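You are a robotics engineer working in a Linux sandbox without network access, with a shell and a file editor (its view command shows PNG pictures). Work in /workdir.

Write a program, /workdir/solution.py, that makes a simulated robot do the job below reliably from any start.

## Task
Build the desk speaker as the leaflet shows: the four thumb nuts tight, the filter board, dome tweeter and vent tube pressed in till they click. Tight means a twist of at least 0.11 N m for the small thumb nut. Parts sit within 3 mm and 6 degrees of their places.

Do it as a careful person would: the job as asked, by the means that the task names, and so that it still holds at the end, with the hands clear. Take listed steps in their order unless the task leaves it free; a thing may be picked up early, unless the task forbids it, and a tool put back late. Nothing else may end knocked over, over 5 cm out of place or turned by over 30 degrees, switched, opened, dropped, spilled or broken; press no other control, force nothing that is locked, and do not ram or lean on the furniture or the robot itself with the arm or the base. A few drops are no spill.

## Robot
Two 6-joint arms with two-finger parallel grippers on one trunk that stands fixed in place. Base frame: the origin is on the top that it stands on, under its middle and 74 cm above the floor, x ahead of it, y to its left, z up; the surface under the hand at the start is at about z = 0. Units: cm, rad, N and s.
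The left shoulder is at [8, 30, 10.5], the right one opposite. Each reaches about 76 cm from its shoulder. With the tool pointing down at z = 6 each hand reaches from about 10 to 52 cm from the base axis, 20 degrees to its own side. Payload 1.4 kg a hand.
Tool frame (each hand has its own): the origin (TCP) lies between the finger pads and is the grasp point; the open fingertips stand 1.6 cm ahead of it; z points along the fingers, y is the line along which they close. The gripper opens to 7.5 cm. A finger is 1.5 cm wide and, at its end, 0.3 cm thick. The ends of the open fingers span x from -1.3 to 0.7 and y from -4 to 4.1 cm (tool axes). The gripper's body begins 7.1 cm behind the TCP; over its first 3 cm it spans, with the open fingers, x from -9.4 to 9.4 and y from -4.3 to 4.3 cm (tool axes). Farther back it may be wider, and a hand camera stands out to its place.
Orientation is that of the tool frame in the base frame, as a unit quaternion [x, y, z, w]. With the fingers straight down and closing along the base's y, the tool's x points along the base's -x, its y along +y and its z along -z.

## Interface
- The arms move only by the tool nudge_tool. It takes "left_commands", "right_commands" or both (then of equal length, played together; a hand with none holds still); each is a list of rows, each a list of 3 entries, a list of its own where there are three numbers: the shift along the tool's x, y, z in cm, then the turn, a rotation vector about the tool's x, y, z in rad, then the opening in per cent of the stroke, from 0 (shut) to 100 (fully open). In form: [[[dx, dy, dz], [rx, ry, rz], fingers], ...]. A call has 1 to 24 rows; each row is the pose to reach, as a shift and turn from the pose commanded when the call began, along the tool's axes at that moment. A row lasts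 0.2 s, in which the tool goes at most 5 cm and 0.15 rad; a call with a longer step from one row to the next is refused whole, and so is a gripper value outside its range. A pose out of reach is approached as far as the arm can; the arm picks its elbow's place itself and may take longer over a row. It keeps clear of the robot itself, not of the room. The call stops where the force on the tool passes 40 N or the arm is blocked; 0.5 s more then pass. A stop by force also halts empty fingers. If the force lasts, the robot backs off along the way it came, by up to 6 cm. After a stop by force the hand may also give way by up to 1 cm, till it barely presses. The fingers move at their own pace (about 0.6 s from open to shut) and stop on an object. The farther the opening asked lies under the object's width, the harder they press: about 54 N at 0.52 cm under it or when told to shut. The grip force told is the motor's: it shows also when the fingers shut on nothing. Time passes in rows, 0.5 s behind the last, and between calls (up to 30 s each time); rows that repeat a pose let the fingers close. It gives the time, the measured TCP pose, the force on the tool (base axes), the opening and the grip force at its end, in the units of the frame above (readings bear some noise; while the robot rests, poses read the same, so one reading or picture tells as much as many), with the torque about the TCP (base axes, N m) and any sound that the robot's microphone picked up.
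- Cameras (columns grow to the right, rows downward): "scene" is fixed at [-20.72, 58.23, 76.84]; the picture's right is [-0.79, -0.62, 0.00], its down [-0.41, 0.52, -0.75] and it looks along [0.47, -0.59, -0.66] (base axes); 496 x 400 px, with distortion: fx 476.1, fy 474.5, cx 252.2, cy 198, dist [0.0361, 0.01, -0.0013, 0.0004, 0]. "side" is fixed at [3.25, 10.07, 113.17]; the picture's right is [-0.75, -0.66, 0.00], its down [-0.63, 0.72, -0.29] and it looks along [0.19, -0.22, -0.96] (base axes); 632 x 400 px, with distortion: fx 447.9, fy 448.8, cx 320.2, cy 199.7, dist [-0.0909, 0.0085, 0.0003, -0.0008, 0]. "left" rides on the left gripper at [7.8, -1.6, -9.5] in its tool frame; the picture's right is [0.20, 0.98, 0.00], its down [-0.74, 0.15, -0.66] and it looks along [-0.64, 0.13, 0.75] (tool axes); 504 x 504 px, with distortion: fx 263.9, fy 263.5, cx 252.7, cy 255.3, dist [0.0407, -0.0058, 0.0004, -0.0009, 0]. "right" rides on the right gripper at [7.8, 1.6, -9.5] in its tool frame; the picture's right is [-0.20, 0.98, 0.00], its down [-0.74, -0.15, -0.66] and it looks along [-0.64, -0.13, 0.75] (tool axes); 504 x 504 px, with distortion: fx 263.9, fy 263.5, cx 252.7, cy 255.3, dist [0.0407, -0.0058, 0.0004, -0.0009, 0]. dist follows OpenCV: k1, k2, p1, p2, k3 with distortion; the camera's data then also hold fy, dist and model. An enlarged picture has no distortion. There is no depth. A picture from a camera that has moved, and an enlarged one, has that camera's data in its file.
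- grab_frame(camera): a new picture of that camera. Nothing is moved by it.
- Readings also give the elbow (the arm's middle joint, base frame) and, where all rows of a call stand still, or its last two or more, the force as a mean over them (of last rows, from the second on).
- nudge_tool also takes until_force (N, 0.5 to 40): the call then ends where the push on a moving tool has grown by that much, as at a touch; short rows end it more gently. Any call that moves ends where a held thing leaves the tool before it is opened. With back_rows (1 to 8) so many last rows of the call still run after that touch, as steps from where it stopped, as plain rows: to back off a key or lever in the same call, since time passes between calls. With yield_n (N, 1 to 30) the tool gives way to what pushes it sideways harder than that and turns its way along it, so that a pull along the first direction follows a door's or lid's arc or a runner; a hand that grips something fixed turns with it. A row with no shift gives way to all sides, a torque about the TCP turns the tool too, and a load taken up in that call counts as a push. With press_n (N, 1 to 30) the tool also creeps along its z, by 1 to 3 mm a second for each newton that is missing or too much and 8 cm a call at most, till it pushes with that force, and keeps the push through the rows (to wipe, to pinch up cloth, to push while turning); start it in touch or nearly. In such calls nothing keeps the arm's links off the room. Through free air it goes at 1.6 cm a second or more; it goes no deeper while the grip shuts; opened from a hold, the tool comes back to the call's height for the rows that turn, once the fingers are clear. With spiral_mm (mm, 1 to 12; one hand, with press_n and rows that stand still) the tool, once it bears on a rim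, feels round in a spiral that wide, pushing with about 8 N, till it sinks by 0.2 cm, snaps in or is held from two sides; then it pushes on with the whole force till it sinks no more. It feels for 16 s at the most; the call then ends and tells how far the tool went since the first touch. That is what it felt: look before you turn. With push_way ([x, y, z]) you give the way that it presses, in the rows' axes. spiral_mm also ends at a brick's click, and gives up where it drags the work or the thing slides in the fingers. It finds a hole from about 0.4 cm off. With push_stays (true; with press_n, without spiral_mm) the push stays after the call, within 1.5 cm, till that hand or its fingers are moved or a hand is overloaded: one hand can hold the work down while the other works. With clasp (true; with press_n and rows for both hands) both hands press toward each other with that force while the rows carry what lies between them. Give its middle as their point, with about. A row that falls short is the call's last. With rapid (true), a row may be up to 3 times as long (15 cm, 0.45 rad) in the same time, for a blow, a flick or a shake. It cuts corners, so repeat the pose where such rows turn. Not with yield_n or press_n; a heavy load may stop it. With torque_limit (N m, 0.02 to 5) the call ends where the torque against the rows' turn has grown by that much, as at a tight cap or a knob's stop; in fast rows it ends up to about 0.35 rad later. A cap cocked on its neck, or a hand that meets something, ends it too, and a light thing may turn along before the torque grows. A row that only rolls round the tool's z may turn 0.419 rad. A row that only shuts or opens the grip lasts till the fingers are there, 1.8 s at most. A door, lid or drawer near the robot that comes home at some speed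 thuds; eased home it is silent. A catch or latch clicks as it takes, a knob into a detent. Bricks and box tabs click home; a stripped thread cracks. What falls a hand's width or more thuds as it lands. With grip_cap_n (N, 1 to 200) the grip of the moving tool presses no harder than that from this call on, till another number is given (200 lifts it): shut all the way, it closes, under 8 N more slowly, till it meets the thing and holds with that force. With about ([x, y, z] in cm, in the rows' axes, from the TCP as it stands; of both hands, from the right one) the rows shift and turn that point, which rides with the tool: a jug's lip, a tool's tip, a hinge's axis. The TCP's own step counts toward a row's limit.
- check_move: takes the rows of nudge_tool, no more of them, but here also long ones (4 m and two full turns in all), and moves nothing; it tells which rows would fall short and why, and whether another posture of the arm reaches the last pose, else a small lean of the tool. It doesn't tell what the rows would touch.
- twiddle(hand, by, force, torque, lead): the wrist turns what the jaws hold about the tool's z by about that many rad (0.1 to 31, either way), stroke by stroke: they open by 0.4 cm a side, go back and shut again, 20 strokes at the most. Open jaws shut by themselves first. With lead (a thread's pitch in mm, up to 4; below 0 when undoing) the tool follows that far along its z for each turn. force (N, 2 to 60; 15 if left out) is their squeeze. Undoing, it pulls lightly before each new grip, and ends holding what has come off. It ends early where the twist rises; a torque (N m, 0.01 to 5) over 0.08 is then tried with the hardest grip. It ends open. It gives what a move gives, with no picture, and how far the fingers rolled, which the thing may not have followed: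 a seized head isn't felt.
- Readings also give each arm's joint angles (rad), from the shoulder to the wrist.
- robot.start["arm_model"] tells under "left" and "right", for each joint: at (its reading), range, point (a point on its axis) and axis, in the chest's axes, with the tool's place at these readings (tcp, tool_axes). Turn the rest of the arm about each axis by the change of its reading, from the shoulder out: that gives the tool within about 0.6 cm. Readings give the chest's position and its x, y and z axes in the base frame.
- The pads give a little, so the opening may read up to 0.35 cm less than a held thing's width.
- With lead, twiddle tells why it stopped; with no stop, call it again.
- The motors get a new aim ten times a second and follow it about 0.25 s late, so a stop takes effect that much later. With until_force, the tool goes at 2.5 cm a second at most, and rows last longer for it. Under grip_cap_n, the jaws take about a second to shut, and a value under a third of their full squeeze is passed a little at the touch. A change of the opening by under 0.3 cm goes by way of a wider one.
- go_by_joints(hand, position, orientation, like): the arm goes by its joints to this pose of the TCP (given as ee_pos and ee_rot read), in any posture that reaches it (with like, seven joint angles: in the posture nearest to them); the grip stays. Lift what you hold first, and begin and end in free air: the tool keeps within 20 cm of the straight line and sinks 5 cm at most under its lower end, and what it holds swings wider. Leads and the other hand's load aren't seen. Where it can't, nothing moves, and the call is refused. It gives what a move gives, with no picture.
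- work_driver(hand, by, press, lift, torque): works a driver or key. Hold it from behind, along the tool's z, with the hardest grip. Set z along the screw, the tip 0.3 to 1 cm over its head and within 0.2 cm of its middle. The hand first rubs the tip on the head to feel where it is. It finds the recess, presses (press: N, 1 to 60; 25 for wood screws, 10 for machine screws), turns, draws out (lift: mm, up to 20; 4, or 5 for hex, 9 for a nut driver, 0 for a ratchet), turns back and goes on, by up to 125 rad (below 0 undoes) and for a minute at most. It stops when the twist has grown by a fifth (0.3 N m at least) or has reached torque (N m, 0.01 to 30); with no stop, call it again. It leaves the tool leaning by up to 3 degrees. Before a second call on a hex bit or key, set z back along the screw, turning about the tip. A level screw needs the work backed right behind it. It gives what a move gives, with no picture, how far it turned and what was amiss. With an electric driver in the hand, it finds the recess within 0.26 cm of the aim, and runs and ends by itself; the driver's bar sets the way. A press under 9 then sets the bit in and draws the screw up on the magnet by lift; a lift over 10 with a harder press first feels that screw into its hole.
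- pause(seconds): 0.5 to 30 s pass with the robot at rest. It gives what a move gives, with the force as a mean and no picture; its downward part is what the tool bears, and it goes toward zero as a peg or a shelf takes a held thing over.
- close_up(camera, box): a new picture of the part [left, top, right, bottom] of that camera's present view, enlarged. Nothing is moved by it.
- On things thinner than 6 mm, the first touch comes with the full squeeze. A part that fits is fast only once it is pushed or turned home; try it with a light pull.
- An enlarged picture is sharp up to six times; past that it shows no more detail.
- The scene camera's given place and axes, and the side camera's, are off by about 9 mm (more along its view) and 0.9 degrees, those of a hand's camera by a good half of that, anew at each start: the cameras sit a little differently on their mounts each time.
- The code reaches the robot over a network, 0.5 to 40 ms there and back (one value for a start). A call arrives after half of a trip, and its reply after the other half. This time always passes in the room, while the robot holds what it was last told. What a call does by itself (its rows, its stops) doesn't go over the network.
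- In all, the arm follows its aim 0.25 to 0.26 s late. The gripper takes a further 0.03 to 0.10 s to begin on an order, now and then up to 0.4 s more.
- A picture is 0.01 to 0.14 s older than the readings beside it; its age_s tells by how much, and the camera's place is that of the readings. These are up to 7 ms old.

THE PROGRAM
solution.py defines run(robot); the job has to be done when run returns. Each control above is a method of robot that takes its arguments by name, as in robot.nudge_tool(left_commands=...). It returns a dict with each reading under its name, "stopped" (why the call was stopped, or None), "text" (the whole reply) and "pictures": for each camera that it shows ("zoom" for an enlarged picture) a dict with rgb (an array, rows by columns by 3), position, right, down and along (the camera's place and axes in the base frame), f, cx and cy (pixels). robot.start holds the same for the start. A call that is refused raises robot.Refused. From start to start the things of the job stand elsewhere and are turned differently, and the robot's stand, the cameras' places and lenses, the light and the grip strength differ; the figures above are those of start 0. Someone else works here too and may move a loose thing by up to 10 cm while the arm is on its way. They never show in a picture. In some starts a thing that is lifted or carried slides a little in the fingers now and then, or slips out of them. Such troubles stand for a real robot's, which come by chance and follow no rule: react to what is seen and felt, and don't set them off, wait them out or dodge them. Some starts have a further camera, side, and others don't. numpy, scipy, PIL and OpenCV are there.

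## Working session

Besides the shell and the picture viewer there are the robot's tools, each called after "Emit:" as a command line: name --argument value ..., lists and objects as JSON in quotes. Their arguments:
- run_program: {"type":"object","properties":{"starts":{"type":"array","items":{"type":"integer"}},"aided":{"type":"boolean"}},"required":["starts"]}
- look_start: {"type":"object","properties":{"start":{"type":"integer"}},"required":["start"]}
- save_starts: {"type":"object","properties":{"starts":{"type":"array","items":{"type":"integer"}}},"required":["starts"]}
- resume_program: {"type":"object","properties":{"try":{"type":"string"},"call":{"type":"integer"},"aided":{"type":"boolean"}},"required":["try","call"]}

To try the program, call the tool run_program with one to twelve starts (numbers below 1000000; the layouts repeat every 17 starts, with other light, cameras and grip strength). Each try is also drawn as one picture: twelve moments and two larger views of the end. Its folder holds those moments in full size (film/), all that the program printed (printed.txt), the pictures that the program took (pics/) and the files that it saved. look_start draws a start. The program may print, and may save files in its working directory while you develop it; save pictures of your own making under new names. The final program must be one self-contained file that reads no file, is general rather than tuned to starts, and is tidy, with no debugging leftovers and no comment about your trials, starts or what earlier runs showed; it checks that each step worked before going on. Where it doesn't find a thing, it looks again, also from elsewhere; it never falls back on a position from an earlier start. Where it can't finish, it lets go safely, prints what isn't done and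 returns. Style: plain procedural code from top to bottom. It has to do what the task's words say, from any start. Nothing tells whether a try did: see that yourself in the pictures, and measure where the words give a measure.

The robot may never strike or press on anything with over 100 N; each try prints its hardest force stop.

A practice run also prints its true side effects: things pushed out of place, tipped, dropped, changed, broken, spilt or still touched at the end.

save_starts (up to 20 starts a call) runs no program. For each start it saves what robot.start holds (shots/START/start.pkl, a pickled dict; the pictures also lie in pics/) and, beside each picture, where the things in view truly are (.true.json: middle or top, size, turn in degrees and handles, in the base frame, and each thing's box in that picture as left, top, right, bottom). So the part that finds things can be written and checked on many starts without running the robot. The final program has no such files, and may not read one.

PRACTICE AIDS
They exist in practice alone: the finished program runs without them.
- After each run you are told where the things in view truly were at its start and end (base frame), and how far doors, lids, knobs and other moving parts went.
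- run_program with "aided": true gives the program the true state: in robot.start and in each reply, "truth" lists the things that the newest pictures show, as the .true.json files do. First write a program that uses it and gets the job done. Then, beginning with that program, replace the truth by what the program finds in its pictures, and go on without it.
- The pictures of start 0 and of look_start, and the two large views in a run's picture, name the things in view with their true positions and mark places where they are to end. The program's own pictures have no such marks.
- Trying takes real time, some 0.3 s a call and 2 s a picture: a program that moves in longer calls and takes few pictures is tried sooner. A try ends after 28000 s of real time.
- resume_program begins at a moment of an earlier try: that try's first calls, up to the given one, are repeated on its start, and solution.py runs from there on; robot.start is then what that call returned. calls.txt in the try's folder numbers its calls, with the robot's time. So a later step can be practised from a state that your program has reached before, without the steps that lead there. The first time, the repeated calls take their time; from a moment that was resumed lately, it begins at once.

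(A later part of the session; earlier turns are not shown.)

```bash
cd /workdir; cat src/9job.py
```

```text
# ---------------------------------------------------------------- the job

# The leaflet's steps: the part, what it goes on, its place there, the heights above that place from which it is
# lowered and at which the fit begins, and the force that seats it.
STEPS = [("board", "cabinet", (6.2, 0, 1.2), 7.0, 0.38, 14), ("ring", "cabinet", (-4.6, 0, 1.2), 7.0, 2.0, 8),
         ("brace", "cabinet", (1.8, 0, 1.2), 7.0, 6.0, 8),
         *[("dowel", "cabinet", (10.3 * a, 5.8 * b, 5.4), 3.0, 1.8, 6) for a, b in CORNERS],
         ("baffle", "cabinet", (0, 0, 7.2), 2.5, 1.2, 10), ("driver", "baffle", (-4.6, 0, -2.42), 5.5, 1.4, 8),
         *[("nut", "baffle", (-4.6 + 3.32 * a, 3.32 * b, 2.1), 1.9, 0.5, 3) for a, b in CORNERS],
         ("tube", "baffle", (6.2, -3.4, -2.4), 4.6, 3.6, 14), ("tweeter", "baffle", (6.2, 2.7, -0.6), 2.8, 1.8, 14)]
CLICKING = ("board", "tube", "tweeter")
# Where the fingertips can press a part home: the height of its top, and by how much they open less than for its grip.
TOPS = {"board": (2.6, 0.9), "ring": (2.2, 1.5), "brace": (5.9, 0.9), "baffle": (1.2, 1.4), "tube": (4.5, 0.85), "tweeter": (2.7, 1.0)}
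# For the nuts: the fingers' opening between strokes, the turn in rad down to the seat, and the twist in N m that has to be felt.
NUT_OPENING, THREAD, TIGHT = 3.8, 38.5, 0.2
# Where to feel for a hole, attempt by attempt: ahead of the fingers and along their closing line.
FEELING = [(0, 0), (0, 0), (0.16, 0), (-0.16, 0), (0.08, 0.14), (-0.08, -0.14), (0.08, -0.14), (-0.08, 0.14)]
# Parts without a chamfer can be tipped in, a corner first: that corner, the lean toward it and how far it starts inside.
TIPPING = {"board": ((2, 2.8), (0.07, 0.05), 0.3), "brace": ((0.45, 5.75), (0.17, 0.035), 0.3),
           "tube": ((1.06, 1.06), (0.1, 0.1), 0.22), "tweeter": ((1.2, 1.2), (0.1, 0.1), 0.22)}


def look_at_work(view, shifts=(0,)):
    """Fits the speaker in a picture, if need be where it has been moved to. Tells whether it was seen."""
    seen = sight(view, work(), 0.4, shifts)
    for thing in known("fitted") + [one("cabinet")]:
        if thing is not work() and thing["kind"] in LANDMARKS:
            sight(view, thing)
    return seen


def other_views(hand, margin):
    """Enlarged pictures of the speaker from the other cameras that have it in view."""
    for name, camera in W["cameras"].items():
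        middle = apply(inv(where(camera)) @ where(work()), work()["shape"]["middle"])
        if name != hand and middle[2] > 10 and in_view(camera, project(camera, middle), 20):
            yield snap(name, around(work(), margin))


def find_work(hand):
    """Makes sure of where the speaker stands, with the other cameras if the hand's own can't tell."""
    return look_at_work(snap(hand), (0.1, 1, 5)) or any(look_at_work(view, (0.1, 1, 5)) for view in other_views(hand, 9))


def misfit(job):
    """Shift and turn of the part from its place."""
    return untwist(inv(job["place"]) @ relative(job["host"], job["thing"])[0])


def aim(job, height, sideways=(0, 0), turn=(0, 0, 0), pivot=(0, 0)):
    """The tool's pose with the part turned about a point of its foot, and that point so high over its place."""
    mouth = where(job["host"]) @ job["place"] @ at(*np.add(pivot, sideways), height)
    return tool_for(job["hand"], mouth @ twist((0, 0, 0, *turn)) @ inv(at(*pivot, 0)))


def inspect(job, thorough):
    """Looks at the part in the fingers and at where it is to go. False if the part is gone."""
    view = snap(job["hand"], around(job["thing"], 1.5))
    seen = look_at_work(view)
    if not check_load(job["hand"], view):
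        return False
    for view in other_views(job["hand"], 2.5) if thorough and not seen else ():
        if look_at_work(view, (0.1, 1)):
            loosen(dict(slot=W[job["hand"]]["states"][SLACK]), 3 * SLACK_SPREAD)
            sight(view, job["thing"])
    return True


def drop_in(job, off):
    """Lowers the part straight onto its hole."""
    hand, entry = job["hand"], job["entry"]
    settle(hand, aim(job, entry + 0.3, off), relative(W[hand], job["thing"])[0][:3, 3], 0.07)
    shift(hand, aim(job, entry - 0.8, off), 0.25)


def tip_in(job):
    """Dips a corner of the part into its hole, slides it against the far side and rights the part there."""
    hand, entry, (corner, lean, inset) = job["hand"], job["entry"], TIPPING[job["thing"]["kind"]]
    points, bodies, ways = hand_points(hand, W[hand]["gap"]), obstacles(hand), []
    for side in np.array(CORNERS):
        turn, pivot = np.array([-side[1] * lean[1], side[0] * lean[0], 0]), side * corner
        script = [(0.4, -inset, 1), (-0.8, -inset, 1), (-0.8, 0.7, 1), (-0.95, 0.5, -0.1), (-1.1, 0, 0)]
        tools = [aim(job, entry + height, side * push, turn * share, pivot) for height, push, share in script]
        qs = [readings_for(hand, T) for T in tools]
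        room = min(10 * min(joint_room(q) for q in qs), clearance(hand, qs[:1], points, bodies, tools[:1])[0], 0.5)
        ways.append((room + W["rng"].uniform(0, 0.15), tools))
    tools = max(ways, key=lambda way: way[0])[1]
    land(hand, tools[0])
    poses = [as_read(hand, T) for T in tools]
    nudge(hand, [T for a, b, count in zip(poses, poses[1:], (5, 7, 9, 3)) for T in between(a, b, count)])


def enter(job, attempt):
    """Starts the part in its hole. False if it stays on the rim or is gone."""
    hand, entry = job["hand"], job["entry"]
    land(hand, aim(job, entry + 0.6))
    if attempt in (2, 5):
        find_work(hand)
    if not inspect(job, attempt > 0):
        return False
    if job["thing"]["kind"] in TIPPING and attempt % 3:
        tip_in(job)
    else:
        x, y = (inv(where(job["host"]) @ job["place"]) @ where(W[hand]))[:2, 1]
        drop_in(job, np.array([[-y, x], [x, y]]) @ FEELING[attempt])
    off = misfit(job)
    note("ENTER", job["thing"]["kind"], attempt, off[:3] - (0, 0, entry), np.degrees(off[3:]))  #DEV
    depth = 0.5 if job["thing"]["kind"] == "brace" else min(0.3, 0.55 * entry)
    return off[2] < entry - depth and np.linalg.norm(off[:2]) < 0.3


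def bear_down(hand, T, force):
    """Pushes down past a pose until the tool bears with that force, and eases off short of pulling."""
    left = shift(hand, at(0, 0, -0.3 - force / 7) @ T, 0.5, until_force=force)[hand + "_ft_force"][2]
    if left > 7:
        nudge(hand, between(W[hand]["aimed"], at(0, 0, (left - 4) / 9) @ W[hand]["aimed"], 3))


def press_on(job, force):
    """Presses on the part's top with the fingertips. Returns how high over its place they stopped."""
    hand, thing, way = job["hand"], job["thing"], job["thing"]["way"]
    top, inset = TOPS[thing["kind"]]
    T = where(job["host"]) @ job["place"] @ at(0, 0, top - way["way"][0][2]) @ way["grip"]
    set_fingers(hand, max(0.1, way["width"] - inset))
    settle(hand, at(0, 0, max(0, misfit(job)[2]) + 0.6) @ T, (0, 0, 1.6), 0.12, 2)
    bear_down(hand, T, force)
    *aside, height = apply(where(W[hand]), (0, 0, 1.6)) - apply(T, (0, 0, 1.6))
    note("PRESS", thing["kind"], force, height, W["clicked"])  #DEV
    shift(hand, at(0, 0, 1.2) @ T, 0.6)
    set_fingers(hand, way["opening"] - 0.4)
    rise(hand, max(0, job["high"] - top + way["way"][0][2] - 1.2))
    return height if np.linalg.norm(aside) < 0.6 else -1.0


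def feel_for(job):
    """Shuts the fingers where the part should stand. Tells whether they met it."""
    hand, way = job["hand"], job["thing"]["way"]
    settle(hand, where(job["host"]) @ job["place"] @ at(0, 0, 0.25) @ way["grip"], (0, 0, 1.2), 0.12, 2)
    gap = set_fingers(hand, 0)[hand + "_finger_gap"]
    note("FEEL", gap)  #DEV
    set_fingers(hand, way["opening"] - 0.4)
    rise(hand, job["high"])
    return abs(gap - way["width"]) < 0.45


def find_placed(job, height, dropped):
    """Looks for the part about so high over its place, and round about if it isn't there or has fallen."""
    thing, host = job["thing"], job["host"]
    put(thing, host, job["place"] @ at(0, 0, height), [0.03, 0.03, 0.3, 0.01, 0.01, 0.01])
    view = snap(job["hand"], around(thing, 2.5))
    look_at_work(view)
    seen = sight(view, thing)
    if seen is False or dropped and not seen:
        put(thing, host, job["place"] @ at(0, 0, job["entry"] / 2), [0.7, 0.7, 0.2 + job["entry"] / 2, 0.1, 0.1, 0.15])
        seen = sight(view, thing, 0.5) or seen
        if not seen:
            put(thing, host, job["place"], [0.03, 0.03, 0.3, 0.01, 0.01, 0.01])
    if thing["kind"] == "dowel" and (seen is False or dropped and not seen):
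        return feel_for(job)
    if seen is None and (dropped or thing["kind"] in LANDMARKS):
        seen = any(sight(view, thing) for view in other_views(job["hand"], 2.5)) or None
    return seen


def seat(job, height, dropped):
    """Checks a part that is over its place and out of the fingers, and presses it home if need be. Tells whether it is home."""
    thing, kind = job["thing"], job["thing"]["kind"]
    thing["state"] = "loose"
    for presses in range(4):
        seen, off = find_placed(job, max(height, 0), dropped and not presses), misfit(job)
        note("PLACED", kind, seen, off[:3], np.degrees(off[3:]), W["clicked"], truth_place(thing))  #DEV
        clicked = W["clicked"] and kind in CLICKING
        if not clicked and (seen is False or not seen and (height < -0.8 or dropped and kind not in ("ring", *CLICKING))):
            lose(thing)
            break
        if not clicked and (np.linalg.norm(off[:2]) > 0.3 or off[2] > job["entry"] + 0.3):
            break
        if kind in CLICKING:
            home = (presses or off[2] < 0.07) if clicked else presses > 1 and seen and off[2] < 0.05
        else:
            home = off[2] < 0.5 if presses or kind not in TOPS else seen and off[2] < 0.15
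        if home:
            put(thing, job["host"], job["place"], [0.03, 0.03, 0.05, 0.003, 0.003, 0.01])
            thing["state"] = "fitted"
        if home or presses == 3 or kind not in TOPS:
            break
        height = press_on(job, job["force"] + 4 + 7 * presses)
    return thing["state"] == "fitted"


def insert(hand, step, place):
    """Brings the load over its place and seats it. False if it isn't there in the end."""
    kind, host, _, high, entry, force = step
    job = dict(hand=hand, thing=W[hand]["load"], host=one(host), place=place, high=high, entry=entry, force=force)
    W["clicked"] = False
    for _ in range(3):
        above = aim(job, high)
        if not travel(hand, readings_for(hand, above)):
            if has_slipped(hand) and np.linalg.norm((where(job["thing"]) - where(job["host"]) @ place)[:2, 3]) < 2:
                break
            return False
        find_work(hand)
        if not check_load(hand) or np.linalg.norm(aim(job, high)[:3, 3] - above[:3, 3]) < 1:
            break
    if high - entry > 2 and W[hand]["load"] and not has_slipped(hand):
        land(hand, aim(job, high))
    for attempt in range(len(FEELING)):
        if W[hand]["load"] and not has_slipped(hand) and enter(job, attempt):
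            bear_down(hand, aim(job, 0), force)
            if misfit(job)[2] > 0.9 and inspect(job, False):
                bear_down(hand, aim(job, 0), 1.5 * force)
            if W[hand]["load"] and not has_slipped(hand):
                height = misfit(job)[2]
                note("PUSH", kind, misfit(job)[:3], np.degrees(misfit(job)[3:]))  #DEV
                if height < max(1.0, 0.4 * entry) or W["clicked"] or attempt > 5:
                    let_go(hand, high)
                    return seat(job, height / 2, False)
                note("JAM", kind)  #DEV
                job["thing"].update(slid=True, share=1)
        if has_slipped(hand):
            check_load(hand)
        if not W[hand]["load"]:
            rise(hand, max(0, high - entry))
            take_up_sag(hand)
            set_fingers(hand, job["thing"]["way"]["opening"])
            return seat(job, 0, True)
        shift(hand, aim(job, entry + 0.6, misfit(job)[:2]), 0.6)
    shift(hand, aim(job, high))
    return False


def nut_tool(turning, angle, height=0.0):
    """The tool's pose with its fingertips round a nut, just over the driver's rim, turned clockwise by an angle."""
    return where(one("baffle")) @ turning["seat"] @ at(0, 0, height, -angle) @ grip_pose((0, 0, 0.6, 0), turning["tilt"], 0)


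def widest_swing(nut, seat):
    """The hand and tilt that can turn a nut farthest in one stroke, with the angles at which that begins and ends."""
    angles, offers = np.arange(96) * np.pi / 24, []
    for hand in HANDS:
        points, bodies = hand_points(hand, NUT_OPENING), obstacles(hand, nut, arms=False)
        for tilt in TILTS[np.abs(TILTS) < 0.6]:
            turning = dict(hand=hand, tilt=tilt, seat=seat, nut=nut)
            tools = np.array([nut_tool(turning, angle) for angle in angles[:48]])
            qs = np.array([rough_readings(hand, T) for T in tools])
            good = np.array([joint_room(q) > 0.06 for q in qs])
            if good.any():
                good[good] = clearance(hand, qs[good], points, bodies, tools[good]) > 0
            for arc in np.split(angles, np.nonzero(~np.tile(good, 2))[0]):
                arc = arc[1:]
                entries = [a for a in arc if joint_room(rough_readings(hand, nut_tool(turning, a, 2.4))) > 0.04]
                if len(arc) > 4 and entries:
                    merit = len(arc) - 12 * abs(tilt) + (hand == W["working"]) - 8 * nut["failed"].count((hand, (None, tilt, 0)))
                    offers.append((merit, dict(turning, first=arc[0], last=arc[-1], angle=entries[len(entries) // 2])))
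    return max(offers, key=lambda offer: offer[0])[1] if offers else None


def stroke(turning, first, last, grip):
    """Goes back with open fingers, grips the nut and turns it, pressing lightly. Returns the twist then felt, or None."""
    hand = turning["hand"]
    back, forth = (np.linspace(a, b, 2 + int(abs(b - a) / 0.42)) for a, b in ((turning["angle"], first), (first, last)))
    poses = [as_read(hand, nut_tool(turning, a)) for a in [*back, first]] + [as_read(hand, nut_tool(turning, a, -0.15)) for a in forth[1:]]
    reply = nudge(hand, [W[hand]["aimed"]] + poses[1:], [NUT_OPENING] * len(back) + [0] * len(forth), rapid=True, grip_cap_n=grip)
    turning["angle"] = last
    note("STROKE", f"{last - first:.2f}", grip, reply[hand + "_moment"], apply(inv(nut_tool(turning, last)) @ where(W[hand]), (0, 0, 1.6)))  #DEV
    return reply[hand + "_moment"][2] if reply["whole"] and W[hand]["gap"] > 1.4 else None


def run_down(turning):
    """Spins a nut down with a light grip, then tightens it with a firm one; the fingers slip before the thread is harmed."""
    nut, first, last, firm = turning["nut"], turning["first"], turning["last"], 0
    for _ in range(90):
        if nut["to go"] > 0:
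            felt = stroke(turning, first, min(last, first + nut["to go"] + 0.5), 22)
            nut["to go"] -= last - first
        else:
            felt = stroke(turning, (first + last) / 2 - 0.3, (first + last) / 2 + 0.3, min(54, 42 + 4 * firm))
            firm += 1
            nut["tight"] = nut["tight"] + 1 if felt and felt > TIGHT else nut["tight"]
            nut["to go"] = 4 if firm % 3 == 0 and not nut["tight"] else 0
        if felt is None or nut["tight"] >= 2 or firm > 13:
            break


def tighten(nut, seat):
    """Screws down a nut that rests on its stud. True when it lies on the driver's rim and has been felt to be tight."""
    nut.update({"to go": THREAD, "tight": 0, "failed": []})
    for _ in range(4):
        turning = widest_swing(nut, seat)
        if turning is None:
            return False
        hand = turning["hand"]
        note("SWING", hand, turning["tilt"], turning["last"] - turning["first"])  #DEV
        nut["failed"].append((hand, (None, turning["tilt"], 0)))
        use(hand)
        W[hand]["opening"] = NUT_OPENING
        if not travel(hand, readings_for(hand, nut_tool(turning, turning["angle"], 2.4))):
            continue
        find_work(hand)
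        if look(hand, nut, 1.5) is False:
            lose(nut)
            return False
        for height in (1.6, 0.1):
            land(hand, nut_tool(turning, turning["angle"], height))
            view = snap(hand, around(nut, 1.5))
            look_at_work(view)
            sight(view, nut)
        run_down(turning)
        set_fingers(hand, NUT_OPENING, grip_cap_n=200)
        rise(hand, 2.4)
        put(nut, one("baffle"), seat, [0.03, 0.03, 0.3, 0.005, 0.005, 0.01])
        view = snap(hand, around(nut, 2.0))
        look_at_work(view)
        sight(view, nut)
        raised = (inv(seat) @ relative(one("baffle"), nut)[0])[2, 3]
        note("TIGHTENED", nut["tight"], raised, truth_place(nut))  #DEV
        if nut["tight"] >= 2 and raised < 0.3:
            return True
        nut.update({"to go": max(nut["to go"], THREAD * raised / 0.5), "tight": 0})
    return False


def find_another(kind):
    """Looks for one more part of a kind, since what was taken for one may be something else."""
    if kind in LANDMARKS or kind == "brace":
        return False
    if not any(thing["kind"] == kind for thing in known("missing")):
        W["things"].append(unfound(kind))
    spare = next(thing for thing in known("missing") if thing["kind"] == kind)
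    spare["astray"], W["unseen"] = True, np.maximum(W["unseen"], 0.5)
    return survey(lambda: spare["state"] != "missing", 16)


def next_move(step, cramped):
    """The handiest part for a step that can be moved toward its place, and the way to do it; None if there is none."""
    goal = where(one(step[1])) @ at(*step[2])
    for thing in sorted(loose(step[0]), key=lambda thing: np.linalg.norm(where(thing)[:3, 3] - goal[:3, 3]) + 15 * len(thing["failed"])):
        thing["cramped"] = cramped
        way = plan(thing, goal, step[3])
        if step[0] == "dowel" and is_lying(thing) and not (way and way["final"]):
            T = where(thing) @ pose(ry(np.pi) @ rz(np.pi), (0, 0, 3))
            put(thing, None, T, resting(T, 0.3, 0.1))
            way = plan(thing, goal, step[3])
        note("PLAN", step[0], way and (way["hand"], GRIPS[step[0]].index(way["way"][0]), round(np.degrees(way["way"][1])), way["way"][2], way["final"], round(float(way["cost"]), 2)), cramped * "cramped")  #DEV
        if way:
            return thing, way
    return None


def do_step(step):
    """Fetches a part and fits it, beginning anew where that fails."""
    kind, host = step[0], one(step[1])
    overlook()
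    if not known("fitted"):
        bring_near(host)
    for attempt in range(14):
        if attempt in (6, 10):
            find_another(kind)
        if not survey(lambda: host["state"] != "missing" and loose(kind)):
            return False
        move = next_move(step, False)
        if not move and any(drag(thing) for thing in loose(kind)):
            continue
        move = move or next_move(step, True)
        if not move:
            if find_another(kind):
                continue
            return False
        thing, way = move
        hand, place = way["hand"], inv(where(host)) @ way["goal"]
        if take(thing, way) and (insert(hand, step, place) if way["final"] else set_down(hand, way["goal"])):
            if way["final"] and (kind != "nut" or tighten(thing, at(*step[2]) @ at(0, 0, -0.5))):
                return True
            if thing["state"] == "fitted":
                return False
        elif W[hand]["load"] and not put_away(hand):
            return False
    return False


def get_ready(robot):
    """Calibrates and finds the parts. A thing moved meanwhile would pass for a fault of the arms, so then it starts over."""
    for _ in range(3):
        begin(robot)
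        calibrate()
        if not W["disturbed"]:
            break
    survey(lambda: not known("missing"), 14)
    W["begun"] = True


def clear_hands():
    """Puts down whatever is still held and lifts the hands away."""
    for hand in HANDS:
        if W[hand]["load"] and not put_away(hand):
            print("The", W[hand]["load"]["kind"], "is still in the", hand, "hand: there is no safe place for it within reach.")
    use(None)


def run(robot):
    done = 0
    try:
        if resumed(robot): done = W["step"]  #DEV
        if not DEV["resume"]: get_ready(robot)  #DEV
        get_ready(robot)  #FINAL
        while done < len(STEPS) and do_step(STEPS[done]):  #FINAL
        while done < min(len(STEPS), DEV["stop"]) and (done in DEV["skip"].get(START, ()) or checkpoint(done) or do_step(STEPS[done]) or go_on(done)):  #DEV
            done += 1
        clear_hands()
    except (robot.Refused, np.linalg.LinAlgError) as error:
        print("Stopped:", error)
        note("FAILED", "exception", __import__("traceback").format_exc())  #DEV
        clear_hands()
    finally:  #DEV
        note_end()  #DEV
    print("The speaker is built." if done == len(STEPS) else "Not done: " + ", ".join(step[0] for step in STEPS[done:]) + ".")
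```

```bash
cd /workdir; cat src/6move.py src/7survey.py
```

```text
# ---------------------------------------------------------------- moving without hitting anything

STROKE = 7.5
SHAKE = np.array([0.014, 0.02, -0.018, 0.018, 0.014, 0.014])
# How far the tool sweeps, in cm, for one rad of each joint.
SWEEP = np.array([45, 45, 35, 22, 18, 12])
# Lift of the forearm and fold of the arm, in rad, that a path may take to get over things.
DETOURS = [(0, 0), (0.1, 0.06), (0.2, 0.12), (0.1, 0.3), (0.35, 0.2), (0.25, 0.45), (0.55, 0.35), (0.4, 0.7), (0.75, 0.6)]
# Postures for an idle arm: outward turn, reach, height and tilt.
PARKING = [(turn, reach, 26, 0.6) for turn, reach in ((0.7, 30), (0.35, 30), (0, 30), (0, 36), (-0.2, 36), (-0.5, 36))]
PARKING += [(turn, *rest) for turn in (0.6, 0.3, 0.15, 0, -0.2) for rest in ((34, 44, 1.15), (42, 36, 1.0), (50, 34, 1.1))]


def call(name, **arguments):
    reply = getattr(W["robot"], name)(**arguments)
    if "left_ee_pos" in reply:
        read_arms(reply)
    heard = str(reply.get("heard"))
    if "snap" in heard or "pop" in heard:
        W["clicked"] = "pop" not in heard
    note_call(name, arguments, reply)  #DEV
    return reply


def hand_points(hand, gap):
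    """Points on the fingers, the gripper's body and its camera, each with the room that it needs."""
    points, sections = [], np.array(FINGER)
    for z in (1.6, 1.1, 0.5, -0.2, -0.9, -1.8, -2.8, -3.9, -5.1, -6.6):
        back, inner, outer = (np.interp(-z, -sections[:, 0], column) for column in sections.T[1:])
        points += [(x, k * (gap / 2 + y), z, 0.17 - 0.06 * z) for x in np.linspace(0.68, back, 2 + int(0.7 - back))
                   for y in (inner, outer) for k in SIDES]
    points += [(x, y, z, 0.8) for x in np.linspace(-9.4, 5, 8) for y in (-4.2, -1.4, 1.4, 4.2) for z in (-7.1, -12) if x < 0 or abs(y) < 2 or z < -8]
    housing = apply(camera_mount(hand), [(x, y, z) for x in (-2.2, 0, 2.2) for y in (-2.2, 0, 2.2) for z in (0, -2.5)])
    return np.vstack([points, np.c_[housing, np.full(len(housing), 0.8)]])


def edge_points(body, T, room):
    """Points along the edges of a body, thinned out, each with the room that it needs."""
    a, b = body["points"][body["ends"][:, 0]], body["points"][body["ends"][:, 1]]
    points = np.vstack([a + (b - a) * share for share in np.linspace(0, 1, 16)])
    points = points[np.unique(np.round(points / min(1.5, body["radius"] / 3)), axis=0, return_index=True)[1]]
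    return np.c_[apply(T, points), np.full(len(points), room)]


def arm_points(frames):
    """Balls along the upper arm, the forearm and the wrist."""
    balls = [(2, (0, 0, 15)), (2, (0, 0, 21)), (3, (0, 0, 0)), *[(3, (x, 0, 6)) for x in (4, 9.5, 15, 20.5, 26)], (5, (0, 0, 0)), (6, (0, 0, -4))]
    return np.array([(*apply(frames[k], point), 5.0) for k, point in balls])


def arm_bodies(hand, q, berth=1.0):
    """An arm's moving links and its hand, grown by a share of the distance that the robot keeps between its arms."""
    bodies = zip([*LIMBS[1:], W[hand]["shape"]], berth * np.array([3, 4, 5, 5, 6]), true_chain(hand, q)[0][[2, 3, 4, 5, 7]])
    return [(dict(body, planes=body["planes"] - np.float32([0, 0, 0, by]), radius=body["radius"] + by), T) for body, by, T in bodies]


def obstacles(hand, skip=None, arms=True, berth=1.0):
    """What a hand has to keep clear of; without arms, the other arm is taken to be out of the way."""
    other = HANDS[hand == "left"]
    bodies = W["fixtures"] + limbs(hand)[:1] + limbs(other)[:1] + (arm_bodies(other, W[other]["q"], berth) if arms else [])
    bodies += [(body, at(*foot[:2], 0)) for body, foot in zip(KEEP_OUT, (BASE[hand], BASE[other], (0, 0)))]
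    return bodies + [(thing["shape"], where(thing)) for thing in known() if thing is not skip and thing is not W[hand]["load"]]


def on_grid(field, points):
    cell = np.clip(np.round(points[:, :2] - CELLS[0, :2]).astype(int), 0, (len(GRID_X) - 1, len(GRID_Y) - 1))
    return field.reshape(len(GRID_X), -1)[cell[:, 0], cell[:, 1]]


def distances(points, bodies, limit=7.0, walls=True):
    """From each point to the nearest body or tall obstacle."""
    nearest = np.full(len(points), limit, float)
    if walls:
        nearest = np.minimum(limit, np.maximum(on_grid(W["to tall"], points), points[:, 2] - on_grid(W["tall"], points)))
    for body, T in bodies:
        local = (points[:, :3] - T[:3, 3]) @ T[:3, :3]
        near = np.nonzero(np.linalg.norm(local - body["middle"], axis=1) < body["radius"] + limit)[0]
        if len(near):
            d = local[near].astype(np.float32) @ body["planes"][:, :3].T + np.where(body["lids"], -1e3, body["planes"][:, 3])
            d = np.maximum.reduceat(d, body["starts"], axis=1)
            for h in np.nonzero(body["hole"])[0]:
                d[:, :h] = np.maximum(d[:, :h], -d[:, h:h + 1])
            nearest[near] = np.minimum(nearest[near], d[:, ~body["hole"]].min(1))
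    return nearest


def clearance(hand, qs, points, bodies, tools=None, floors=0.0):
    """For each posture, how much more room than it needs the arm has; points ride with the tool."""
    chains = [true_chain(hand, q)[0] for q in qs]
    tools = [frames[-1] for frames in chains] if tools is None else tools
    riding = np.vstack([np.c_[apply(T, points[:, :3]), points[:, 3]] for T in tools])
    balls = np.vstack([arm_points(frames) for frames in chains])
    rooms = [(distances(p, bodies, limit) - p[:, 3]).reshape(len(qs), -1).min(1) for p, limit in ((riding, 3.0), (balls, 7.0))]
    by_shoulder = np.array([apply(inv(frames[2]) @ T, points[:, :3]) for frames, T in zip(chains, tools)])
    rooms.append(((np.abs(by_shoulder - LIMBS[1]["middle"]) - np.ptp(LIMBS[1]["points"], axis=0) / 2).max(2) - points[:, 3]).min(1))
    return np.min(rooms + [(p[:, 2] - p[:, 3]).reshape(len(qs), -1).min(1) - floors for p in (riding, balls)], 0)


def riding_points(hand):
    arm = W[hand]
    points = hand_points(hand, max(arm["gap"], arm["opening"]))
    if not arm["load"]:
        return points
    return np.vstack([points, edge_points(arm["load"]["shape"], relative(arm, arm["load"])[0], 1.8 if arm["load"]["kind"] == "cabinet" else 0.2)])


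def filled(corners):
    """Joint readings, close together, along straight legs from corner to corner."""
    return np.vstack([np.linspace(a, b, 2 + int(np.abs(b - a) @ SWEEP / 2.5)) for a, b in zip(corners, corners[1:])])


def is_free(trip, *corners):
    """Whether a path keeps its distance from everything; less is asked near the trip's ends."""
    path = filled(corners)
    apart = np.abs(path[:, None] - trip["ends"]) @ SWEEP
    needed, floors = np.minimum(trip["margin"], (trip["rooms"] + 0.12 * apart).min(1)), np.minimum(4.0, (trip["lows"] + 0.15 * apart).min(1))
    return all(np.all(clearance(trip["hand"], path[k::4], trip["points"], trip["bodies"], None, floors[k::4]) >= needed[k::4])
               for k in (2, 0, 1, 3) if k < len(path))


def explore(trip):
    """Grows trees of free legs from both ends of a trip until they meet. Returns the corners, or None."""
    trees, rng = [[[q]] for q in trip["ends"]], W["rng"]
    for n in range(700):
        own, other = trees[n % 2], trees[1 - n % 2]
        target = posture(trip["hand"], *rng.uniform((-2.2, 16, 8, -0.2, -1.9), (2.2, 44, 34, 0.9, 1.9)))
        if n % 3:
            target = own[rng.integers(len(own))][-1] + rng.normal(0, 5 / SWEEP)
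        near = min(own, key=lambda way: np.abs(way[-1] - target) @ SWEEP)
        q = np.clip(near[-1] + (target - near[-1]) * min(1, 30 / (np.abs(target - near[-1]) @ SWEEP)), *trip["limits"])
        if (chain(trip["hand"], q)[-1, 2, 2] < -0.2 or n % 3) and is_free(trip, near[-1], q):
            own.append(near + [q])
            across = min(other, key=lambda way: np.abs(way[-1] - q) @ SWEEP)
            if is_free(trip, q, across[-1]):
                return (own[-1] + across[::-1])[::1 - 2 * (n % 2)]
    return None


def route(hand, goal, margin):
    """A path of joint readings from where the arm is to a goal that keeps this margin, or None."""
    ends, points, bodies = np.array([W[hand]["q"], goal]), riding_points(hand), obstacles(hand, berth=min(1.0, margin))
    trip = dict(hand=hand, ends=ends, points=points, bodies=bodies, margin=margin, limits=(LOW + 0.07, HIGH - 0.07),
                rooms=np.minimum(margin, clearance(hand, ends, points, bodies)) - 0.15,
                lows=[max(0, apply(where(dict(hand=hand, q=q)), points[:, :3])[:, 2].min() - 2.5) for q in ends])
    if trip["rooms"][1] < -1.2:
        note("goal blocked", trip["rooms"])  #DEV
        return None
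    detours = [np.array([0, -fold, fold - lift, lift * 0.8, 0, 0]) for lift, fold in DETOURS]
    for pair in [(d, d) for d in detours] + [pair for d in detours[2:] for pair in ((d, detours[0]), (detours[0], d))]:
        corners = [ends[0], *np.clip(ends + pair, *trip["limits"]), goal]
        if is_free(trip, *corners):
            return filled(corners)
    corners = explore(trip)
    note("explore", margin, corners and len(corners))  #DEV
    if corners is None:
        return None
    kept = [0]
    while kept[-1] < len(corners) - 1:
        kept.append(next(k for k in range(len(corners) - 1, kept[-1], -1) if k == kept[-1] + 1 or is_free(trip, corners[kept[-1]], corners[k])))
    return filled([corners[k] for k in kept])


def between(A, B, count):
    way = untwist(inv(A) @ B)
    return [A @ twist(way * (k + 1) / count) for k in range(count)]


def nudge(hand, poses, openings=None, **options):
    """Commands the tool, as the arm reads it, through these poses, and keeps track of where the command has got to."""
    arm, steps, fingers, scale = W[hand], [], [], 3 if "rapid" in options else 1
    for before, T, opening in zip([arm["aimed"]] + poses, poses, openings or [arm["opening"]] * len(poses)):
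        way = untwist(inv(before) @ T) / scale
        steps += between(before, T, 1 + int(max(np.linalg.norm(way[:3]) / 4.8, np.linalg.norm(way[3:]) / 0.145)))
        fingers += [min(100.0, 100 * opening / STROKE)] * (len(steps) - len(fingers))
        arm["opening"] = opening
    for first in range(0, len(steps), 24):
        start, part = arm["aimed"], steps[first:first + 24]
        rows = [[row[:3].tolist(), row[3:].tolist(), f] for row, f in zip((untwist(inv(start) @ T) for T in part), fingers[first:])]
        reply = call("nudge_tool", **{hand + "_commands": rows}, **options)
        here, arm["aimed"] = chain(hand, arm["q"])[-1], part[-1]
        reply["whole"] = not reply["stopped"] and "out of reach" not in reply["text"]
        if "row's line" in reply["text"]:
            passed = [start] + [T for a, b in zip([start] + part, part) for T in between(a, b, 12)]
            arm["aimed"] = min(passed, key=lambda T: np.linalg.norm(T[:3, 3] - here[:3, 3]))
        elif not reply["whole"]:
            arm["aimed"] = here
        if not reply["whole"]:
            break
    return reply


def take_up_sag(hand, slack=0.5):
    """In free air, counts further moves from where the tool is, if that is off its aim by more than friction explains."""
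    arm = W[hand]
    here = chain(hand, arm["q"])[-1]
    off = untwist(inv(arm["aimed"]) @ here)
    if max(np.linalg.norm(off[:3]), 20 * np.linalg.norm(off[3:])) > slack:
        if slack: note("sag", off)  #DEV
        arm["aimed"] = here


def follow(hand, path):
    """Runs along a path, easing in and out. False if the arm was stopped."""
    tools = [chain(hand, q)[-1] for q in path]
    pace = (3.4, 0.11) if W[hand]["load"] else (4.2, 0.125)
    steps = [untwist(inv(a) @ b) for a, b in zip(tools, tools[1:])]
    marks = np.r_[0, np.cumsum([max(np.linalg.norm(s[:3]) / pace[0], np.linalg.norm(s[3:]) / pace[1], 1e-6) for s in steps])]
    for part in np.array_split(np.linspace(0, marks[-1], 601), 1 + int(marks[-1] / 21.5)):
        count = 3 + int(part[-1] - part[0])
        speed = np.minimum(1, np.minimum(np.arange(count) + 1, count - np.arange(count)) / 2)
        along = part[0] + (part[-1] - part[0]) * np.cumsum(speed) / speed.sum()
        qs = np.array([np.interp(along, marks, column) for column in path.T]).T
        take_up_sag(hand)
        if not nudge(hand, [chain(hand, q)[-1] for q in qs])["whole"]:
            return False
    take_up_sag(hand)
    return True


def has_slipped(hand):
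    return W[hand]["load"] is not None and W[hand]["gap"] < W[hand]["load"]["way"]["width"] - 0.55


def travel(hand, goal, margins=(1.0, 0.3)):
    """Takes the arm through free air to these joint readings. After a stop it tries a wider berth first."""
    if joint_room(goal) < 0:
        note("travel", hand, goal, "out of range")  #DEV
        return False
    other = HANDS[hand == "left"]
    if hand == W["working"] and in_the_way(other, W[other]["q"], goal):
        note("MAKEWAY", other)  #DEV
        park(other, goal)
    for tries in (margins, (2.0, *margins)):
        path = next((path for path in (route(hand, goal, margin) for margin in tries) if path is not None), None)
        note("travel", hand, goal, "no route" if path is None else len(path))  #DEV
        if path is None or has_slipped(hand):
            return False
        if follow(hand, path):
            return True
    return False


def as_read(hand, T):
    return chain(hand, readings_for(hand, T))[-1]


def line(hand, T, step, most=24):
    """Poses on the straight way to where the tool really is at T, so many cm apart."""
    start, end = W[hand]["aimed"], as_read(hand, T)
    way = untwist(inv(start) @ end)
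    return between(start, end, min(most, 1 + int(max(np.linalg.norm(way[:3]) / step, np.linalg.norm(way[3:]) / 0.06))))


def shift(hand, T, step=1.2, **options):
    return nudge(hand, line(hand, T, step), **options)


def land(hand, T, step=1.2):
    """Goes to a pose and shakes off the joints' friction there; what is left over is the arm's sag. False if something holds the tool up."""
    q = readings_for(hand, T)
    reply = nudge(hand, line(hand, T, step, 14) + [chain(hand, q + SHAKE * share)[-1] for share in (1, -0.9, 0.75, -0.6, 0.45, -0.3, 0.15, 0)])
    if where(W[hand])[2, 3] > T[2, 3] + 0.6 and reply[hand + "_ft_force"][2] > 3.5:
        note("HELDUP")  #DEV
        return False
    take_up_sag(hand, 0)
    return True


def rise(hand, height, step=1.2):
    """Lifts the tool straight up, as far as the arm's reach allows."""
    T = where(W[hand])
    while height > 0.3 and joint_room(readings_for(hand, at(0, 0, height) @ T)) < 0:
        height -= 0.3
    return shift(hand, at(0, 0, height) @ T, step)


def set_fingers(hand, opening, **options):
    W[hand]["opening"] = min(opening, STROKE)
    return nudge(hand, [W[hand]["aimed"]] * 2, **options)


def posture(hand, turn, reach, height, tilt, roll=0.0):
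    """Joint readings for the tool at a turn about the shoulder, a reach from it and a height, tilted outward."""
    T = at(*BASE[hand][:2], 0, turn) @ pose(ry(-tilt) @ rz(roll) @ DOWN, (reach, 0, height))
    return joint_angles(hand, T) - W["x"][W[hand]["states"][OFFSET]]


def in_the_way(hand, q, goal):
    """Whether an arm in a posture hinders the other from taking its goal posture and from rising there."""
    other = HANDS[hand == "left"]
    frames, points = true_chain(other, goal)[0], riding_points(other)
    points = np.vstack([np.c_[apply(frames[-1], points[:, :3]), points[:, 3]], arm_points(frames)])
    return (distances(np.vstack([points, points + (0, 0, 3, 0)]), arm_bodies(hand, q), 8.0, False) - np.tile(points[:, 3], 2)).min() < 1


def park(hand, goal=None):
    """Lifts an arm out of the other's way, and clear of the posture that the other is to take."""
    outward = 1 if hand == "left" else -1
    for turn, *rest in PARKING:
        q = posture(hand, outward * turn, *rest)
        if (goal is None or not in_the_way(hand, q, goal)) and clearance(hand, [q], riding_points(hand), obstacles(hand))[0] > 1.5 and travel(hand, q):
            return


def use(hand):
    """Clears the way for a hand."""
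    idle, W["working"] = W["working"], hand
    if idle not in (None, hand):
        park(idle)
# ---------------------------------------------------------------- getting to know the arms and the bench

# Reach, height, tilt and roll of the tool when its camera scans the bench.
LOOKOUTS = [(30, 22, 0.4, 0), (24, 15, 0.05, 0), (36, 24, 0.5, 0), (46, 21, 0.55, 0), (17, 14, 0, 0)]
LOOKOUTS += [(reach, height, tilt, k * roll) for k in SIDES for reach, height, tilt, roll in
             ((30, 15, 0.08, 1.9), (40, 18, 0.25, 1.3), (32, 20, 0.3, 0.9), (46, 14, 0.3, 1.6), (50, 18, 0.5, 1.5), (58, 14, 0.7, 1.5))]


def unhidden(eye, points, bodies):
    """Which points can be seen from a place."""
    return cast([(body, at(*-eye) @ T) for body, T in bodies], points - eye)[0] > 0.98


def lookouts(hand, worth, points, done, screens):
    """Clear postures for looking, best first by the worth of the points that come into view."""
    lens, found = dict(focal=264.0, centre=252.0), []
    for turn in np.arange(-2.1, 2.11, 0.3):
        for lookout in LOOKOUTS:
            q = posture(hand, turn, *lookout)
            if joint_room(q) > 0.03 and all(np.abs(q - other).max() > 0.35 for other in done):
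                camera = true_chain(hand, q)[0][-1] @ camera_mount(hand)
                seen = apply(inv(camera), points)
                u, v = project(lens, seen).T
                shown = (seen[:, 2] > 5) & (u > 20) & (u < 484) & (v > 20) & (v < np.interp(np.abs(u - 270), (60, 110, 190), (330, 250, 310)))
                shown[shown] = unhidden(camera[:3, 3], points[shown], screens)
                gain = worth[shown] @ np.interp(264 / np.linalg.norm(seen[shown], axis=1), (2.5, 6), (0, 1))
                found.append((gain / (1 + 0.08 * np.abs(q - W[hand]["q"]).sum()), q))
    body, bodies = riding_points(hand), obstacles(hand, arms=False)
    for gain, q in sorted(found, key=lambda entry: -entry[0]):
        under = apply(chain(hand, q)[-1], body[:, :3])
        if on_grid(W["sighted"] | (np.abs(CELLS[:, 1]) < 36) & (CELLS[:, 0] < 45), under).mean() > 0.6 and clearance(hand, [q], body, bodies)[0] > 1.8:
            yield gain, q


def scan(hand, offers, done):
    """Goes to the first of these lookouts that can be reached and takes in what is seen from there."""
    use(hand)
    for gain, q in offers:
        done.append(q)
        if travel(hand, q, (1.0,)):
            note("scan", hand, gain)  #DEV
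            observe(snap(hand))
            return


def find_fingers(hand):
    """Learns how the camera sits on its mount from the fingers in its picture, trying them at several distances."""
    arm, backdrop = W[hand], [(SHAPES["backdrop"], np.eye(4))]
    for opening, depths in ((7.4, np.arange(-2, 2.1, 0.15)), (2.5, (-0.1, 0, 0.1))):
        set_fingers(hand, opening)
        view = snap(hand, apply(where(arm), [(x, y * (opening / 2 + 1.5), z) for x, z in ((0.7, 3), (0.7, -4), (-4, -3)) for y in SIDES]))
        (T, _, cov), fits = relative(view["camera"], arm), []
        for _ in range(2):
            start = refine(view, arm["shape"], search(view, arm["shape"], T, 2 * cov, backdrop), T, cov, backdrop)[0]
            tips = apply(start, (0, 0, 1.2))
            fits += [refine(view, arm["shape"], at(*tips * d / np.linalg.norm(tips)) @ start, T, cov, backdrop) for d in depths]
        fitted, information, share = max(fits, key=lambda fit: fit[2])
        note("fingers", hand, f"share {share:.2f}", untwist(inv(T) @ fitted)[:3])  #DEV
        if share > 0.3:
            fuse(view["camera"], arm, fitted, information)


def overlook():
    """Checks the big things with the fixed cameras."""
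    for name in W["cameras"]:
        if name not in HANDS:
            observe(snap(name), LANDMARKS)


def calibrate():
    """Finds the big things, and learns each arm's faults by looking at them from several postures."""
    overlook()
    for hand in HANDS:
        view = snap(hand)
        note_bench(view, unexplained(view))
    for hand in HANDS:
        travel(hand, posture(hand, 0, 28, 14, 0.05))
        land(hand, where(W[hand]))
        find_fingers(hand)
        park(hand)
    for hand in HANDS:
        done = []
        for _ in range(3):
            marks = [thing for thing in known("loose") if thing["kind"] in LANDMARKS]
            points = np.vstack([around(thing, 0) for thing in marks] or [CELLS[::50]])
            scan(hand, list(islice(lookouts(hand, np.ones(len(points)), points, done, []), 12)), done)
    use(None)
    overlook()


def likely_places():
    """Points spread over the bench by how likely it is that a missing thing lies there, and the worth of each."""
    reach = np.min([np.linalg.norm(CELLS - BASE[hand], axis=1) for hand in HANDS], 0)
    company = np.min([np.linalg.norm(CELLS - where(thing)[:3, 3], axis=1) for thing in known()] + [reach + 10], 0)
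    near_mat = cv2.dilate(W["bare"].reshape(len(GRID_X), -1).astype(np.uint8), np.ones((7, 7))).ravel() > 0
    vacant = distances(CELLS + (0, 0, 0.5), obstacles("left", arms=False), 1.0) > 0.3
    total = np.cumsum(W["unseen"] * (reach < 85) * vacant * np.where(near_mat, 1, 0.25 * ~W["sighted"]) * (0.3 + np.exp(-company / 15)))
    return np.full(300, total[-1] / 300), CELLS[np.searchsorted(total, np.arange(0.5, 300) * total[-1] / 300)] + (0, 0, 0.5)


def best_tile(name, worth, points, done):
    """The place in a fixed camera's view that is most worth enlarging, and that worth."""
    camera = W["cameras"][name]
    seen = apply(inv(where(camera)), points)
    shown = in_view(camera, project(camera, seen), 0) & (cast(scene_of(dict(camera=camera)), seen)[0] > 0.98)
    for middle in done:
        shown &= np.abs(points - middle).max(1) > 14
    gains = (np.abs(points[:, None] - points).max(2) < 14) @ (worth * shown)
    return gains.max(), points[gains.argmax()]


def survey(wanted, looks=24):
    """Looks where the bench has been seen least, with whichever camera shows that best, until wanted() holds."""
    done = {name: [] for name in W["cameras"]}
    for _ in range(looks):
        if wanted():
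            break
        worth, points = likely_places()
        offers = {name: list(islice(lookouts(name, worth, points, done[name], obstacles(name, arms=False)), 5)) if name in HANDS
                  else [best_tile(name, worth, points, done[name])] for name in done}
        ease = {name: 3 if name not in HANDS else 1.3 if name == W["working"] else 1 for name in done}
        name = max(done, key=lambda name: ease[name] * offers[name][0][0] if offers[name] else 0)
        if name in HANDS:
            scan(name, offers[name], done[name])
        else:
            note("tile", name, *offers[name][0])  #DEV
            done[name].append(offers[name][0][1])
            observe(snap(name, done[name][-1] + [(13 * a, 13 * b, 0) for a, b in CORNERS]))
    return wanted()
```

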